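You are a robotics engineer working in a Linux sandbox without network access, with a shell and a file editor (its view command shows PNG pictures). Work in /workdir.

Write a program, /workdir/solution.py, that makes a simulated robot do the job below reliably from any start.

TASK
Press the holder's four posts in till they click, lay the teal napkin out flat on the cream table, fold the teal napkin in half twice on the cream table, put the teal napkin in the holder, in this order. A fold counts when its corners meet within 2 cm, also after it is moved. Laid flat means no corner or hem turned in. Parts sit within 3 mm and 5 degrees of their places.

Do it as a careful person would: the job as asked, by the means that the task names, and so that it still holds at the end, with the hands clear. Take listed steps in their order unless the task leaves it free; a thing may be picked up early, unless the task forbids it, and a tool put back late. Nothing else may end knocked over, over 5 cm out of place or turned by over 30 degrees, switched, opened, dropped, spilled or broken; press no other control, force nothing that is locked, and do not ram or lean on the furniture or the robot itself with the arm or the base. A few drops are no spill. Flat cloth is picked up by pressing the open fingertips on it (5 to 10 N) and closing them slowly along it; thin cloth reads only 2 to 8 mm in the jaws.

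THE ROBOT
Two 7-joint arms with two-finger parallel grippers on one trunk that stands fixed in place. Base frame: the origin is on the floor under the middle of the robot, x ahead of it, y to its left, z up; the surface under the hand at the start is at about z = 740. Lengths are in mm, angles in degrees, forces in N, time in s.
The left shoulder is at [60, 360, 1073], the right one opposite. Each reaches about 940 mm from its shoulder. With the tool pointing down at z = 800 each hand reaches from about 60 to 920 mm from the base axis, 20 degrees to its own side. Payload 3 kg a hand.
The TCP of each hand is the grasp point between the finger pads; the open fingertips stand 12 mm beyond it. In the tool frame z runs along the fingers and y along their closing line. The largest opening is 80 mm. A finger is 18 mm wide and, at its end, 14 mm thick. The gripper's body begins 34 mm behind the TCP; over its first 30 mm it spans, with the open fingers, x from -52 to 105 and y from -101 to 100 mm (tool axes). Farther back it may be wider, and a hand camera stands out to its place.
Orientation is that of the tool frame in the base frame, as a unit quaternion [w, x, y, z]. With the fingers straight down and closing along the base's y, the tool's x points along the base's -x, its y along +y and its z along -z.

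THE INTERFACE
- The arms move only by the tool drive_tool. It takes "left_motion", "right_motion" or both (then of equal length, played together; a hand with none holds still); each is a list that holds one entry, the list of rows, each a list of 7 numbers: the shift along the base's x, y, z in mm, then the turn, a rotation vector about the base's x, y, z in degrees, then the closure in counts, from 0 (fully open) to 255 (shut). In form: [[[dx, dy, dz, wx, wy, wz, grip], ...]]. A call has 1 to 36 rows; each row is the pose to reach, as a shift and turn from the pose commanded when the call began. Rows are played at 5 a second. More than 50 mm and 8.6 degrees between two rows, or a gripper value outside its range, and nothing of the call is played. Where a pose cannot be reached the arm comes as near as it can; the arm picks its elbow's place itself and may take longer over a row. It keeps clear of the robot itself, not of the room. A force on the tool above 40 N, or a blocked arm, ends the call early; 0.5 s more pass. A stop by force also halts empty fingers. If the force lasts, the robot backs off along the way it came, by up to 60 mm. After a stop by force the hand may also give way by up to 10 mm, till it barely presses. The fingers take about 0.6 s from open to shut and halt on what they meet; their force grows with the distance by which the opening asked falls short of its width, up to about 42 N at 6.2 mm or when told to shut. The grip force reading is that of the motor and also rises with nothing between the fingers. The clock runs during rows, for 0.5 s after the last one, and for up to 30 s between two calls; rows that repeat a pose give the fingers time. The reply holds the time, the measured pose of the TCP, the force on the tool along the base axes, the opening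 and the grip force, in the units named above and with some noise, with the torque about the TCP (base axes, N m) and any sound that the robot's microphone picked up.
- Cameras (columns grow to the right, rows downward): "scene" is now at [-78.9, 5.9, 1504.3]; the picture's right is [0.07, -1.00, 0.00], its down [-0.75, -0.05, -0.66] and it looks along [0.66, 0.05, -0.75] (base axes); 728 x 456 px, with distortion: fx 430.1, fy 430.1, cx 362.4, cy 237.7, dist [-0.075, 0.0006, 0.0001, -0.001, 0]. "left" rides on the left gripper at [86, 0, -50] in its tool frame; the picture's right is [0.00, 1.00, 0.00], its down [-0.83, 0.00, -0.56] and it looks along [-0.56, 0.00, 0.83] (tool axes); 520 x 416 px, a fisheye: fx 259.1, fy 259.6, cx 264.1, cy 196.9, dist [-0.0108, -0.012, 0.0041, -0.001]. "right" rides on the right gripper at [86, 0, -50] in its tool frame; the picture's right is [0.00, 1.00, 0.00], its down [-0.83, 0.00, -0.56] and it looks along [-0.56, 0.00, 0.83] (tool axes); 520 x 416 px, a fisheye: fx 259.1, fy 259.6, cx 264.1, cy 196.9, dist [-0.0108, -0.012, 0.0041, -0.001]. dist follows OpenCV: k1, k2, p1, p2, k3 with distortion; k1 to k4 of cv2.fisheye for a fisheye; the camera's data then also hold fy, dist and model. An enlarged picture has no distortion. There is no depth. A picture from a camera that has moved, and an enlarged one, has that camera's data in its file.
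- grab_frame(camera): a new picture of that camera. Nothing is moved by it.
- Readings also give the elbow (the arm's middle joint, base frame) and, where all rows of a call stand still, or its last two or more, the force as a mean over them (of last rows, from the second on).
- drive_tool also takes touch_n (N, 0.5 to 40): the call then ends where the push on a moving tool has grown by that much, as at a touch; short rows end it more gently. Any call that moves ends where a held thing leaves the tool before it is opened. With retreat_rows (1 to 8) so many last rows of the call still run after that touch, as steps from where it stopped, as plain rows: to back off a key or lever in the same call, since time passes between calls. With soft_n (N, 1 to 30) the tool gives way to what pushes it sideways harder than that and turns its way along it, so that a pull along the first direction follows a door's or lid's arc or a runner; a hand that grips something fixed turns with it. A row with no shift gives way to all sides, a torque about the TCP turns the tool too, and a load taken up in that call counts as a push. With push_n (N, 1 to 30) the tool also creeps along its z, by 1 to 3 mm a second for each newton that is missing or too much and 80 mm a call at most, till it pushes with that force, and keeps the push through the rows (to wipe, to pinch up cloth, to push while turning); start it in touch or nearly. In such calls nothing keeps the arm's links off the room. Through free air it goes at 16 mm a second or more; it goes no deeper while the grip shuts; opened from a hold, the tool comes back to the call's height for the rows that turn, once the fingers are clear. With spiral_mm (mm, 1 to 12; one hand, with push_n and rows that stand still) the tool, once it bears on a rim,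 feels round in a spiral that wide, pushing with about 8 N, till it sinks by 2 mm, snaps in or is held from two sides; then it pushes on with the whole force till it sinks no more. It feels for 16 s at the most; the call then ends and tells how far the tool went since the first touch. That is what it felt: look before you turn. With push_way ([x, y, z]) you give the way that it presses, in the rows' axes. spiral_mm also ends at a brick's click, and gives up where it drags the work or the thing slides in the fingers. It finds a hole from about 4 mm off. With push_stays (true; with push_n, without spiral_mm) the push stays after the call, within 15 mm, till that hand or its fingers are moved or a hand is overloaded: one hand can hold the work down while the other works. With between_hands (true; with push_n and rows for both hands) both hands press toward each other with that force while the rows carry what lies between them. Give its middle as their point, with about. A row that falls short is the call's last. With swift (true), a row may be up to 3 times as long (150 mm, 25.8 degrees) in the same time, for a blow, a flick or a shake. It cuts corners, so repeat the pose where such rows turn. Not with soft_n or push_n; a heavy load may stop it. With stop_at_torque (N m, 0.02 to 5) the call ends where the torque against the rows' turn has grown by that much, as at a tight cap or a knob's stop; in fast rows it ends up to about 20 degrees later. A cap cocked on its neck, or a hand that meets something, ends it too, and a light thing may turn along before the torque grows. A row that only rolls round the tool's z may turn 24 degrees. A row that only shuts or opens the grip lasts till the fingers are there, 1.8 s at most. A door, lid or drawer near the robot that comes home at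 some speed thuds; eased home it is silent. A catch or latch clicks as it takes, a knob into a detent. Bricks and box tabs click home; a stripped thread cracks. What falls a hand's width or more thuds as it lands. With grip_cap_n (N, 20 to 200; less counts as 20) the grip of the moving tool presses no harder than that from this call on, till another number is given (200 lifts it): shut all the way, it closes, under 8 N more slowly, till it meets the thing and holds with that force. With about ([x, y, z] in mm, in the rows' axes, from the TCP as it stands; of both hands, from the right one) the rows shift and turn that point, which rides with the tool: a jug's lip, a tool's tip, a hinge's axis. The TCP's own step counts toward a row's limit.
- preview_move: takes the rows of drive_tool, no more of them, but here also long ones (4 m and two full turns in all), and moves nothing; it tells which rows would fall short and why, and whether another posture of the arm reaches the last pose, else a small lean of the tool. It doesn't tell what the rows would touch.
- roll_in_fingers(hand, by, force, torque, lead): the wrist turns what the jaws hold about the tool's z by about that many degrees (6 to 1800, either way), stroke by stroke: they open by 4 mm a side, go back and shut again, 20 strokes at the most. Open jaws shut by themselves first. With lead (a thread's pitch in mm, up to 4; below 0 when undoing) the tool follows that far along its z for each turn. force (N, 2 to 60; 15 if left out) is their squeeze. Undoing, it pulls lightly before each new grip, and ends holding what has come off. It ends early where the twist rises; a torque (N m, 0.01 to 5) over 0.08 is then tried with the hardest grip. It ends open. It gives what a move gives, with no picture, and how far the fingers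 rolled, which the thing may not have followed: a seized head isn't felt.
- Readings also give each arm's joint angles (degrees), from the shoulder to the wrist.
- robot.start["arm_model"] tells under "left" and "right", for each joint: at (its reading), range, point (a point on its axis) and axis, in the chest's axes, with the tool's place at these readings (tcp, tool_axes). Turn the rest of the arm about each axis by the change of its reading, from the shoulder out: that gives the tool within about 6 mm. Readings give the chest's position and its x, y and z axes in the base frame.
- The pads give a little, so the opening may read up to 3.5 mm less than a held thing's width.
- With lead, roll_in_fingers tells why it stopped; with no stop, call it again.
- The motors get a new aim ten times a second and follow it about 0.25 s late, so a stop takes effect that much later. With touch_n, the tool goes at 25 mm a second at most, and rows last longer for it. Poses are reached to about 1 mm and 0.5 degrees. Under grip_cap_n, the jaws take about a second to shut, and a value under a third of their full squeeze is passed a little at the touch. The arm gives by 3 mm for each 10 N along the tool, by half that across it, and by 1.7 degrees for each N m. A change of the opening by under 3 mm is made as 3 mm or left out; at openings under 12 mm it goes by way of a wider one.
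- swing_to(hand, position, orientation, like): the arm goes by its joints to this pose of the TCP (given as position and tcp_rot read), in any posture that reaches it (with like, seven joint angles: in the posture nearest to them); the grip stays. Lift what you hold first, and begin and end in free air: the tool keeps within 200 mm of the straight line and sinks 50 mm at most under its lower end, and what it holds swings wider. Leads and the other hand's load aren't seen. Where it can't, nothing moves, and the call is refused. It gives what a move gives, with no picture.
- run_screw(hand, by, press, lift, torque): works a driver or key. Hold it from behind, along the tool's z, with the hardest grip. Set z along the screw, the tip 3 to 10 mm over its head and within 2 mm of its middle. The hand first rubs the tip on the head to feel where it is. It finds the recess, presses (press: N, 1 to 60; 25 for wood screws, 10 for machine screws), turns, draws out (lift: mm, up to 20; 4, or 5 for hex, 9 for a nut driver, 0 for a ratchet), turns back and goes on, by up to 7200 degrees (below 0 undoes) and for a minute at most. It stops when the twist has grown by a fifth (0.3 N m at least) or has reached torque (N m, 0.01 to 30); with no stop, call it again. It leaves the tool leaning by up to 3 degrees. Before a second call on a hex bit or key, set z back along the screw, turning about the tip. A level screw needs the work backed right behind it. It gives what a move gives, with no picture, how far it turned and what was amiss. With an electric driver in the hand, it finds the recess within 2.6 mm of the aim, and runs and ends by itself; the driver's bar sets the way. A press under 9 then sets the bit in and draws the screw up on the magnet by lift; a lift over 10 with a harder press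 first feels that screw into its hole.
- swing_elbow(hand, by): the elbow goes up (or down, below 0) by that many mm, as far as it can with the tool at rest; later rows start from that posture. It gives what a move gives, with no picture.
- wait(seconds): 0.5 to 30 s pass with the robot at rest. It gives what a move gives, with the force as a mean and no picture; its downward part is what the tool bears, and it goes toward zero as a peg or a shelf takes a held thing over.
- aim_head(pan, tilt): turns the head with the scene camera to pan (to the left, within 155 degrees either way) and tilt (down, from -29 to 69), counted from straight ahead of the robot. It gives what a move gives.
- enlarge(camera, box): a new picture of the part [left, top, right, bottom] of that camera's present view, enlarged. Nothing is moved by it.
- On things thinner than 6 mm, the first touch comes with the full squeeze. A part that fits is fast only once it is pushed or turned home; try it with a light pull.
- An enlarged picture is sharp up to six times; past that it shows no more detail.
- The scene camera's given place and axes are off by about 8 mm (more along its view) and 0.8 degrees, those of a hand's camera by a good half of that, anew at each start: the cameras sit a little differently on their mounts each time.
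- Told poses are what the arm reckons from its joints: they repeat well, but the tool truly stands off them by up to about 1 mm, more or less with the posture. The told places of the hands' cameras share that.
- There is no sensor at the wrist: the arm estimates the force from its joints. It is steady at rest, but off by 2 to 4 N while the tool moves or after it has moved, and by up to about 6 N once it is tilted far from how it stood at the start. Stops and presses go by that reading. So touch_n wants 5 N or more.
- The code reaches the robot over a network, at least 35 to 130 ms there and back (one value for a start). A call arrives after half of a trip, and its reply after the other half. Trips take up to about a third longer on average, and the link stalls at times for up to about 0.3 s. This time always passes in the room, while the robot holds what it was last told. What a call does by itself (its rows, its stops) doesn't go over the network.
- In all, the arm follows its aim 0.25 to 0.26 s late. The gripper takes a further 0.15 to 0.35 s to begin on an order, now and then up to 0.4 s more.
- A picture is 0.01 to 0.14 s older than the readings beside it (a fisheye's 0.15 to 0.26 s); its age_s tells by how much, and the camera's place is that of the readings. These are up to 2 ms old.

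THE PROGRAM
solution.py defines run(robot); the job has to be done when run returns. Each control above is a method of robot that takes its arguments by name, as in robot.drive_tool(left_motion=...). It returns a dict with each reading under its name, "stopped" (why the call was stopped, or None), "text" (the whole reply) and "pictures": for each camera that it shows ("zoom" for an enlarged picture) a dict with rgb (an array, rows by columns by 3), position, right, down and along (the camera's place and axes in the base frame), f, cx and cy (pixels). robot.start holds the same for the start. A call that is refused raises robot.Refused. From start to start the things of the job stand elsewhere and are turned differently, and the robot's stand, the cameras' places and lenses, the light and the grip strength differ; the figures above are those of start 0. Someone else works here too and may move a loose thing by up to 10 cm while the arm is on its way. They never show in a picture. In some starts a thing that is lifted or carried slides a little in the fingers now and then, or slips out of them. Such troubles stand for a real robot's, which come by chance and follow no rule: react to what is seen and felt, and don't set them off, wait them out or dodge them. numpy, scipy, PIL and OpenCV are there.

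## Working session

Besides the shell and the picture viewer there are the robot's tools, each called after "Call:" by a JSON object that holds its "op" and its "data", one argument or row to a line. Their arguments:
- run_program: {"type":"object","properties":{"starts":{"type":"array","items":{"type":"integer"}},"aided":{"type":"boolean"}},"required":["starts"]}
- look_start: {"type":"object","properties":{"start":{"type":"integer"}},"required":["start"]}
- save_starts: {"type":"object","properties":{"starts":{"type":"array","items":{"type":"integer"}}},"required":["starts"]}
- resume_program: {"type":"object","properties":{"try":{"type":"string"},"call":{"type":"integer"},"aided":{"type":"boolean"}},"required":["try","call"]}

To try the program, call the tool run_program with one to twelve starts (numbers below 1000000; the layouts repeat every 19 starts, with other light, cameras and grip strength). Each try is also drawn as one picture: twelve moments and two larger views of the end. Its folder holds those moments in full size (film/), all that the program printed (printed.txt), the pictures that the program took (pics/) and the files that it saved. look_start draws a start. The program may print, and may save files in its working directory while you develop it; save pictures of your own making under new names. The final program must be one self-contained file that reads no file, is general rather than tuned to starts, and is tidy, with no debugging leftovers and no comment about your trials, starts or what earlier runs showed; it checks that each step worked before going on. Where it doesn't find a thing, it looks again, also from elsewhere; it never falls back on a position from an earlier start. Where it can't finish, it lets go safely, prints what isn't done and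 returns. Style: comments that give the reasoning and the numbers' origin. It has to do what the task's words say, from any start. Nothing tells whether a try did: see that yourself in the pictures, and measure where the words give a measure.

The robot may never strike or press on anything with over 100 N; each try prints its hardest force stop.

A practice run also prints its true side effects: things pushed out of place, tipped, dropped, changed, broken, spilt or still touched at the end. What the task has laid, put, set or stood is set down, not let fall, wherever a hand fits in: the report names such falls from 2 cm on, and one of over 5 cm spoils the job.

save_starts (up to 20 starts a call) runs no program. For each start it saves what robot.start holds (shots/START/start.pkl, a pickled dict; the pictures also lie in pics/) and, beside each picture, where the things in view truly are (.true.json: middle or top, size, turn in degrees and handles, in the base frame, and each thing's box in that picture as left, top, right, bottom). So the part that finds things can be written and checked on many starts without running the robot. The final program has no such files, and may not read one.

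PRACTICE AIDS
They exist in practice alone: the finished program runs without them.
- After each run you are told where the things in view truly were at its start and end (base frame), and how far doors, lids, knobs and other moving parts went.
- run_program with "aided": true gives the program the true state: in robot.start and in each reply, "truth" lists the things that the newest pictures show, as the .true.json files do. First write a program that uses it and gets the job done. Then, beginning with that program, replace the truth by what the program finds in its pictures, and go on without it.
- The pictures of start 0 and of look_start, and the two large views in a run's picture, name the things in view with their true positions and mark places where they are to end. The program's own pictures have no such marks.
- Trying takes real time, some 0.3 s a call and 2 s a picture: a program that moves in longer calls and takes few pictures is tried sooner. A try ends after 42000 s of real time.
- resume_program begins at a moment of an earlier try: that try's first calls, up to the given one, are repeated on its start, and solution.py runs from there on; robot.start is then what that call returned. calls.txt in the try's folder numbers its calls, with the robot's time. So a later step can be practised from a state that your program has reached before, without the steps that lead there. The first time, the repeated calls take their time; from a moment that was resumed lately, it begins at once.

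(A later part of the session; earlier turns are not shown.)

View /workdir/v/a.png

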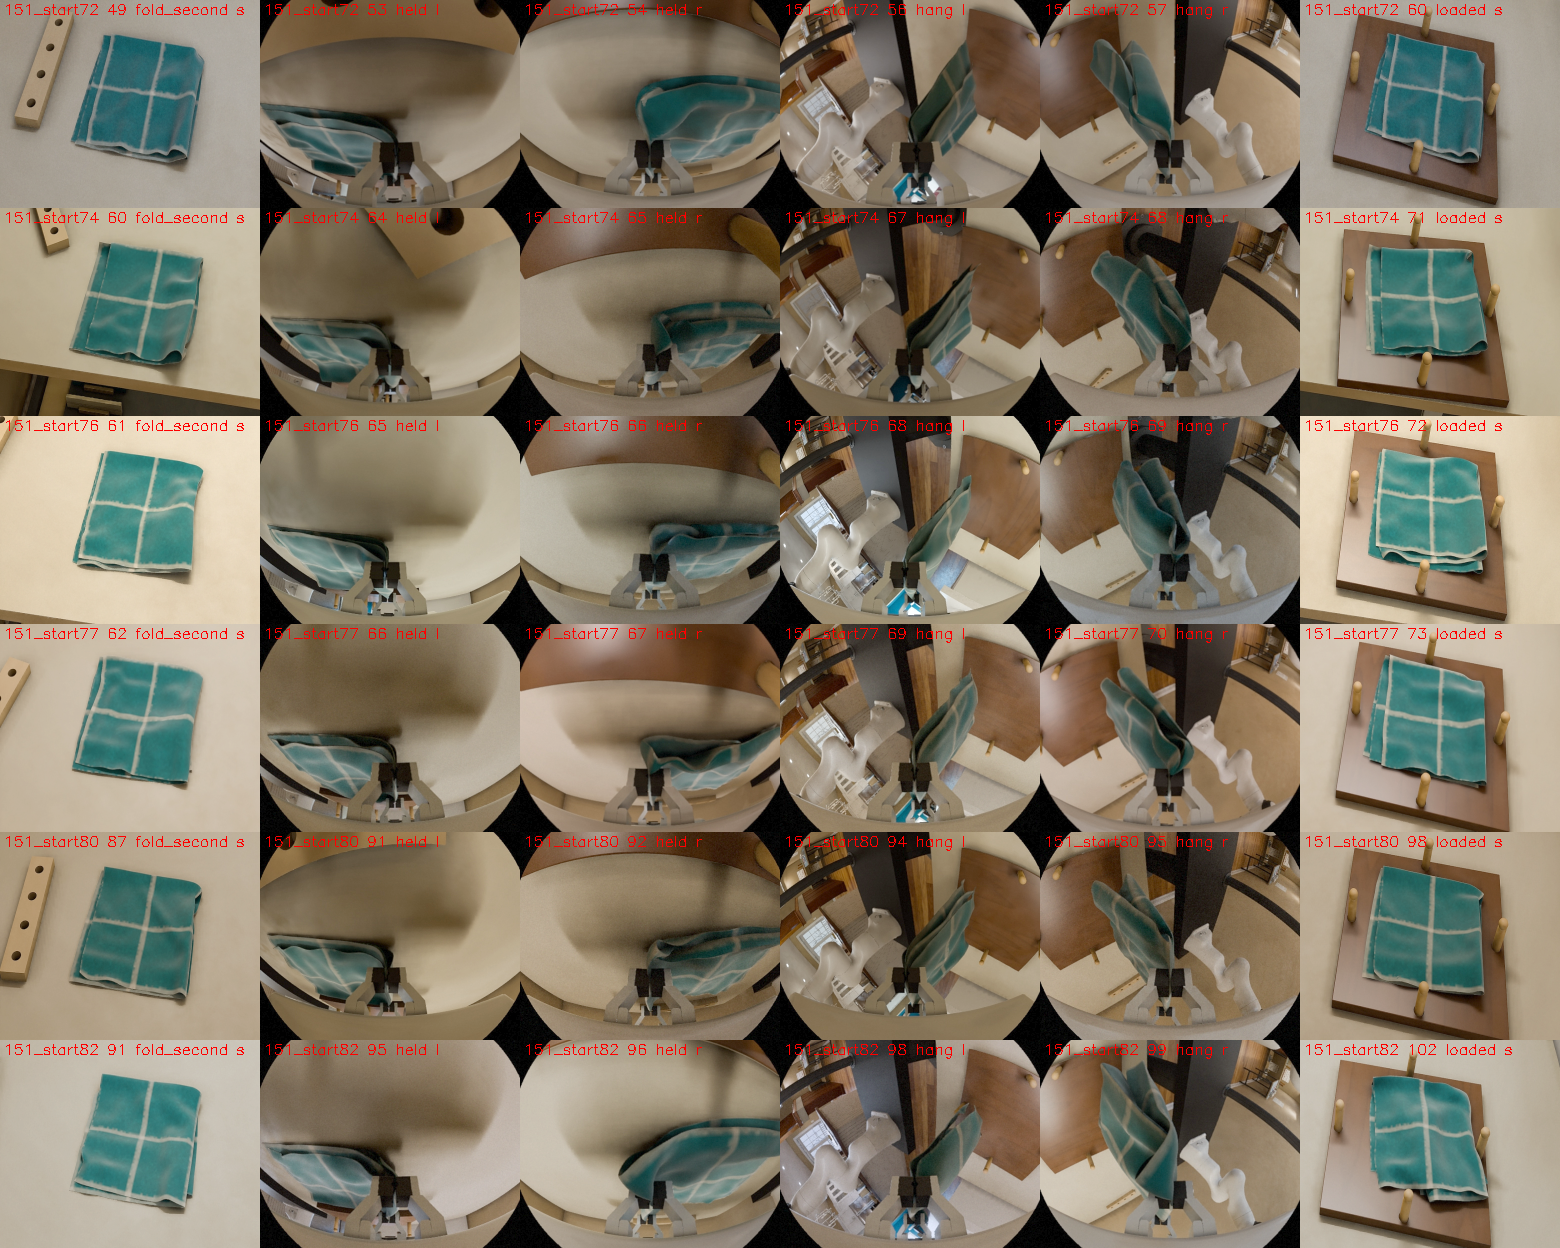

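```bash
cd /workdir && sed -n '/^def level_grid/,/^def find_edge/p' src/e_shape.py; cat > /tmp/mid.py <<'E'
import sys; sys.path.insert(0,'/tmp')
from ld import load
import cv2,numpy as np
out=[]
for a in sys.argv[1:]:
    r,i=a.split(':'); D=load(r); i=int(i)   # i: index of fold_first picture
    ks=[next(k for k in range(i,len(D)) if D[k]['tag']==t and D[k]['camera']=='left') for t in ('hover','held','behind')]
    for k,box in zip(ks,((204,90,324,186),(164,150,364,310),(114,90,414,330))):
        im=D[k]['picture']['rgb'][box[1]:box[3],box[0]:box[2],::-1]; im=cv2.resize(im,(260,208),interpolation=cv2.INTER_CUBIC); im=(255*(im/255.)**0.6).astype(np.uint8)
        cv2.putText(im,f"{r[4:]} {k} {D[k]['tag']}",(3,14),0,.5,(0,0,255),1); out.append(im)
while len(out)%6: out.append(out[0]*0)
cv2.imwrite('/workdir/v/a.png',np.vstack([np.hstack(out[k:k+6]) for k in range(0,len(out),6)]))
E
python3 /tmp/mid.py 151_start72:39 151_start74:50 151_start73:43 151_start73:82 151_start75:32 151_start79:45 151_start76:51 151_start77:52 151_start80:77 151_start82:81
```

```text
def level_grid(origin, ahead, across, rows, columns):
    """Points on a lying cloth, in steps of 0.5 mm over those two ranges."""
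    grid = origin + np.arange(*rows, 0.5)[:, None, None] * ahead + np.arange(*columns, 0.5)[:, None] * across
    return np.dstack([grid, np.full(grid.shape[:2], TABLE_Z + 2)])


def find_tip(view, cream, place, out):
    """The cloth's outermost point near a place, and its width 14 mm behind that; or None."""
    grid = level_grid(place, out, left_of(out), (-70, 70), (-70, 70))
    cloth = cloth_in(view, cream, grid)
    end = max(np.flatnonzero(cloth.sum(1) > 2), default=0)
    if not 28 <= end < len(cloth) - 1 or not cloth[end - 6].any():
        return None
    return grid[end - 6][cloth[end - 6]].mean(0)[:2] + 3 * out, cloth[end - 28].sum() * 0.5


def edge_points(cloth, visible, lines):
    """(line, first point with cloth) for those lines of a grid on which bare table is seen before it."""
    lines = lines[lines < len(cloth)]
    first = cloth[lines].argmax(1)
    return np.c_[lines, first][(first > 20) & visible[lines, first - 20]]


def find_edge(view, cream, guess, inward):
```

View /workdir/v/a.png

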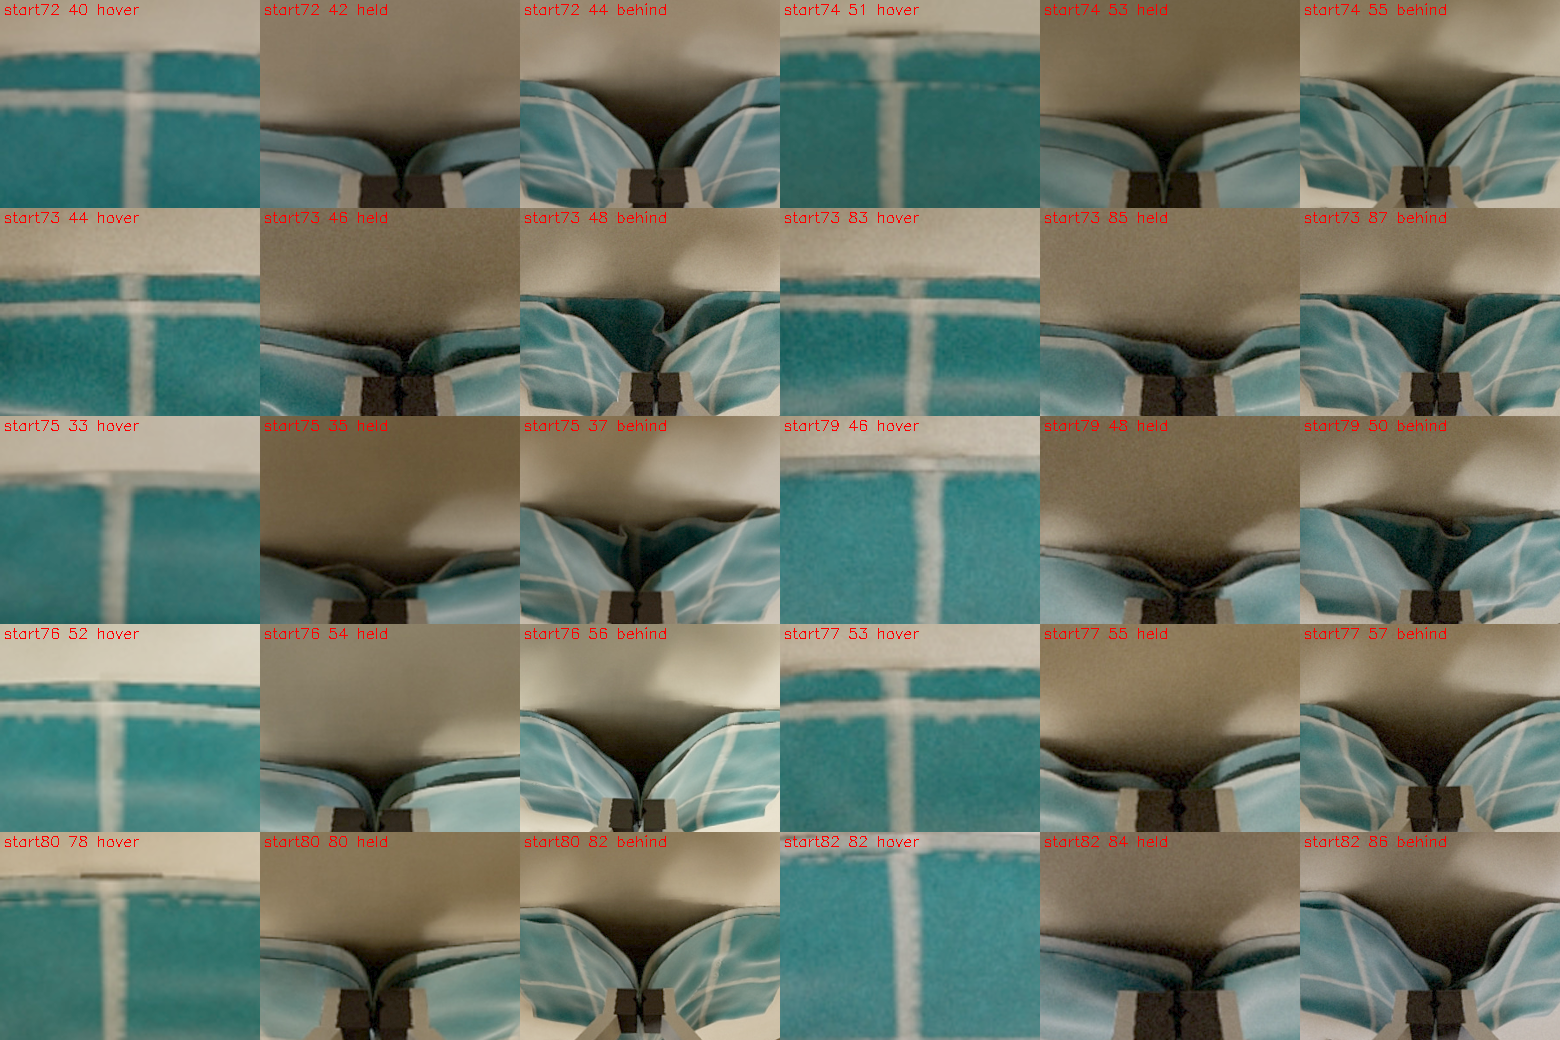

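```bash
cd /workdir; sed -n 1,75p src/a_core.py | grep -v "^$" | cut -c1-170; sed -n 1,135p src/c_room.py
```

```text
import itertools
import math
import cv2
import numpy as np
from scipy import ndimage, optimize, spatial, stats
from scipy.spatial.transform import Rotation
import time, pickle, json  # DEV
np.set_printoptions(precision=1, suppress=True, linewidth=200)  # DEV
CAP = 1e9  # DEV
def log(*a): open("log.txt", "a").write(" ".join(str(x) for x in a) + "\n")  # DEV
# Lengths are in mm, angles in degrees, forces in N; places are in the base frame.
# ---- The robot, from its description ----
HANDS = ("left", "right")
OTHER = {"left": "right", "right": "left"}
SIDE = {"left": 1.0, "right": -1.0}
SHOULDER = {"left": np.array([60.0, 360.0, 1073.0]), "right": np.array([60.0, -360.0, 1073.0])}
DOWN = np.diag([-1.0, 1.0, -1.0])   # fingers down, hand camera toward the robot
UP = np.array([0.0, 0.0, 1.0])
FULL_OPEN = 80.0
EMPTY_JAWS = 0.9                    # shut on nothing, they read about 0.7
TIP = 12.0                          # the fingertips stand this far beyond the TCP
FINGER = (18.0, 14.0)               # a fingertip's width and thickness
WRIST_BACK, WRIST_OFF = 207.0, 88.0  # the wrist's middle from the TCP (arm model)
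UPPER_ARM, FOREARM = 327.0, 393.0   # (arm model)
ELBOW_MAX_Y = 388.0                 # the elbow bulges by 95 mm, and the wall on the left may stand at 515
ARM_MAX, ARM_MIN = 690.0, 245.0     # shoulder to wrist: 719 stretched, 225 folded, less a margin
ROLL_RANGE = {"left": (-195.0, 105.0), "right": (-105.0, 195.0)}  # last joint, less 14 degrees
MAX_ROWS = 36
TABLE_Z = 740.0
class Trouble(Exception):
    """A step has failed in a way that trying again does not mend."""
# ---- Geometry ----
def unit(v):
    v = np.asarray(v, float)
    return v / max(np.linalg.norm(v), 1e-9)
def heading(deg):
    """The level unit vector at that angle from the base's x."""
    return np.array([math.cos(math.radians(deg)), math.sin(math.radians(deg))])
def angle_of(v):
    return math.degrees(math.atan2(v[1], v[0]))
def wrap(deg, period=360.0):
    return (deg + period / 2) % period - period / 2
def left_of(v):
    return np.array([-v[1], v[0]])
def at(xy, z):
    return np.array([xy[0], xy[1], z], float)
def dist(a, b):
    return float(np.linalg.norm(np.asarray(a, float) - np.asarray(b, float)))
def placed(points, pose):
    """Points of a thing's own plane in the base frame; its pose is (x, y, angle)."""
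    u = heading(pose[2])
    return np.asarray(pose[:2]) + np.asarray(points, float) @ np.array([u, left_of(u)])
# ---- The work place ----

PARK = {"left": Pose([430.0, 380.0, 1250.0]), "right": Pose([430.0, -330.0, 1250.0])}  # out of the head's view
PARK_JOINTS = (0, -33, 0, 124, 0, 89, 0)
HEAD_AIMS = ((8, 44), (20, 52), (-8, 52), (8, 36))     # the first takes in the whole table
TRAVEL_Z = 890.0    # a carried post's foot then clears the other posts and the crumpled napkin (about 830)
POST_JAWS = 32.0    # leaves 9 mm a side round a post
HOLDER_GRIP_Z = 792.0   # the TCP at a seated post: the hand's body is then 13 mm over the others
# The hand's body with its camera, and the wrist above it (tool axes), from the robot's description.
HAND_BODY = np.array([[x, y, z] for x, y in ((-40, -101), (-52, 0), (-40, 101), (40, 101), (110, 25), (110, -25), (40, -101))
                      for z in (-34, -100)] + [[-55, 0, -200], [55, 0, -200], [0, 55, -200], [0, -55, -200]], float)
HAND_BOXES = [((-40, -101, -100), (40, 101, -34)), ((-52, -30, -100), (110, 30, -34))]    # the same as two boxes


class Room:
    """What is known of the table and the rigid things on it, and safe ways round them."""

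    def __init__(self, robot):
        self.rig = Rig(robot)
        self.cream = {}
        self.table = self.holder = self.block = None
        self.seated = set()     # the holder's holes that have their posts
        self.in_block = []      # the block's seats that may hold a post
        self.lane = 0.0         # the y along which the napkin is worked
        self.home = None        # where the holder stood before it was slid anywhere

    # -- moving --

    def wall_gap(self, pose):
        """How far the hand stays inside the table's edges at the walls, and 5 mm off the counter on its right."""
        own = own_places(pose.p + HAND_BODY @ pose.rot.T, self.table)
        return min(*(np.array(TABLE_SIZE) / 2 - own.max(0)), TABLE_SIZE[1] / 2 + COUNTER_GAP - 5 + own[:, 1].min())

    def leeway(self, pose, jaws):
        """How far hand and fingers stay from the standing posts and from the holder's and the block's rims.

        These all rise from the table, so where a pose is clear, the way straight down to it is clear too.
        """
        posts = [*placed(HOLES, self.holder)[list(self.seated)], *placed(SEATS, self.block)[list(set(self.in_block))]]
        balls = [(*post, z, BALL_RADIUS) for post in posts
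                 for z in np.linspace(HOLDER_Z, POST_FOOT_Z + POST_LENGTH - BALL_RADIUS, 7)]
        # The rims count from 4 mm under their tops, so that fingers may stand on those.
        boxes = placed(rectangle(HOLDER_SIDE, HOLDER_SIDE), self.holder), placed(rectangle(*BLOCK_SIZE), self.block)
        rims = np.vstack([np.linspace(box, np.roll(box, 1, 0), 30).reshape(-1, 2) for box in boxes])
        balls = np.vstack(balls + [np.c_[rims, np.tile([HOLDER_Z - 4, 0.0], (len(rims), 1))]])
        own = (balls[:, :3] - pose.p) @ pose.rot
        span = np.array([FINGER[0] / 2, jaws / 2 + FINGER[1] + 1])
        return min(np.min(np.linalg.norm(own - np.clip(own, low, high), axis=1) - balls[:, 3])
                   for low, high in HAND_BOXES + [(at(-span, -34), at(span, TIP))])

    def clear(self, hand, pose, jaws):
        """Whether a hand may stand there: within reach, its body off walls and table, and 3 mm off the rigid things."""
        return (reaches(hand, pose) and self.wall_gap(pose) > 0 and min(pose.p[2] + HAND_BODY @ pose.rot[2]) > TABLE_Z + 12
                and (pose.p[2] > TRAVEL_Z or self.leeway(pose, jaws) > 3))

    def pose_at(self, hand, p, prefer=None, turns=range(-180, 181, 5), tilts=(0,), spare=0.0):
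        """A pose at p that reach and walls allow, turned and tilted as little as may be; or None."""
        prefer = bearing(hand, p) if prefer is None else prefer
        for tilt in tilts:
            poses = [tilted(p, prefer + turn, tilt) for turn in turns]
            poses = [pose for pose in poses if reaches(hand, pose, spare) and self.wall_gap(pose) > -10]
            if poses:
                return min(poses, key=lambda pose: abs(pose.yaw - prefer) - 4 * min(self.wall_gap(pose), 10))
        return None

    def travel(self, hand, goal, height=TRAVEL_Z, **options):
        """Up, across and down to a pose. False if the hand was stopped or fell short."""
        start = self.rig.pose(hand)
        way = [goal]
        if goal.p[2] < height:
            way.insert(0, goal.at_height(height))
        if start.p[2] < height - 3:
            way.insert(0, start.at_height(height))
        if dist(start.p[:2], goal.p[:2]) < 25 and abs(start.yaw - goal.yaw) < 10:
            way = [goal]
        reply = self.rig.follow({hand: way}, **options)
        self.mind_elbow(hand)
        return not reply["stopped"] and dist(self.rig.pose(hand).p, goal.p) < 8

    def mind_elbow(self, hand):
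        """Untwists the left arm when its elbow, some 70 mm thick, strays toward the wall."""
        if hand == "left" and self.rig.now["left_elbow"][1] > self.table[1] + TABLE_SIZE[1] / 2 - 115:
            self.untwist(0.0)

    def untwist(self, inward):
        """Swivels the left elbow to so many degrees inward of its arm's upright plane."""
        pose, joints = self.rig.pose("left"), list(self.rig.now["left_joint angles"])
        joints[0], joints[2] = -bearing("left", pose.p) - inward, inward
        j = self.rig.now["left_joint angles"][2]  # DEV
        self.rig.swing("left", pose, joints)
        log("      untwist", j, self.rig.now["left_joint angles"][2])  # DEV

    def park(self, hands=HANDS):
        """Takes the hands out of the head's view; by the joints, which also resets the elbows."""
        away = {h: self.rig.pose(h) for h in hands if dist(self.rig.pose(h).p, PARK[h].p) > 10}
        # Such a swing may sink by 50 mm.
        low = {h: pose.at_height(TRAVEL_Z + 55) for h, pose in away.items() if pose.p[2] < TRAVEL_Z + 50}
        if low:
            self.rig.go(low)
        for hand in away:
            self.rig.swing(hand, PARK[hand], PARK_JOINTS)

    def let_go(self):
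        """Lowers what the hands hold till it touches, opens the jaws and takes the hands clear."""
        holding = [hand for hand in HANDS if self.rig.opening[hand] == 0 and self.rig.width(hand) > EMPTY_JAWS]
        for hands in filter(None, [holding] + [[hand] for hand in holding]):
            self.rig.go({hand: self.rig.pose(hand).at_height(TABLE_Z + TIP + 8) for hand in hands}, speed=40, touch_n=8)
        for hand in holding:
            self.rig.set_jaws([hand], POST_JAWS, rows=3)
        self.park()

    def settle(self, hand, goal):
        """Takes out the millimetre or two by which a long move ends off its goal."""
        for _ in range(3):
            if dist(self.rig.pose(hand).p, goal.p) > 0.5:
                self.rig.go({hand: goal}, rest=1)

    # -- looking --

    def look_from(self, aim):
        """The head's view with that pan and tilt."""
        if dist(self.rig.now["head pan, tilt"], aim) > 1:
            self.rig.note(self.rig.robot.aim_head(pan=aim[0], tilt=aim[1]))
        return self.look("scene")

    def look_closely(self, outline):
        """An enlarged view from the head of that outline on the table."""
        return self.rig.enlarge(self.look("scene"), [at(p, TABLE_Z) for p in outline])

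    def look(self, camera):
        view = self.rig.look(camera)
        if camera not in self.cream:
            # Before the table is found: the part ahead of the robot that any table it works at covers.
            area = (placed(rectangle(450, 750), (675, 75, 0)) if self.table is None
                    else placed(rectangle(*TABLE_SIZE), self.table))
```

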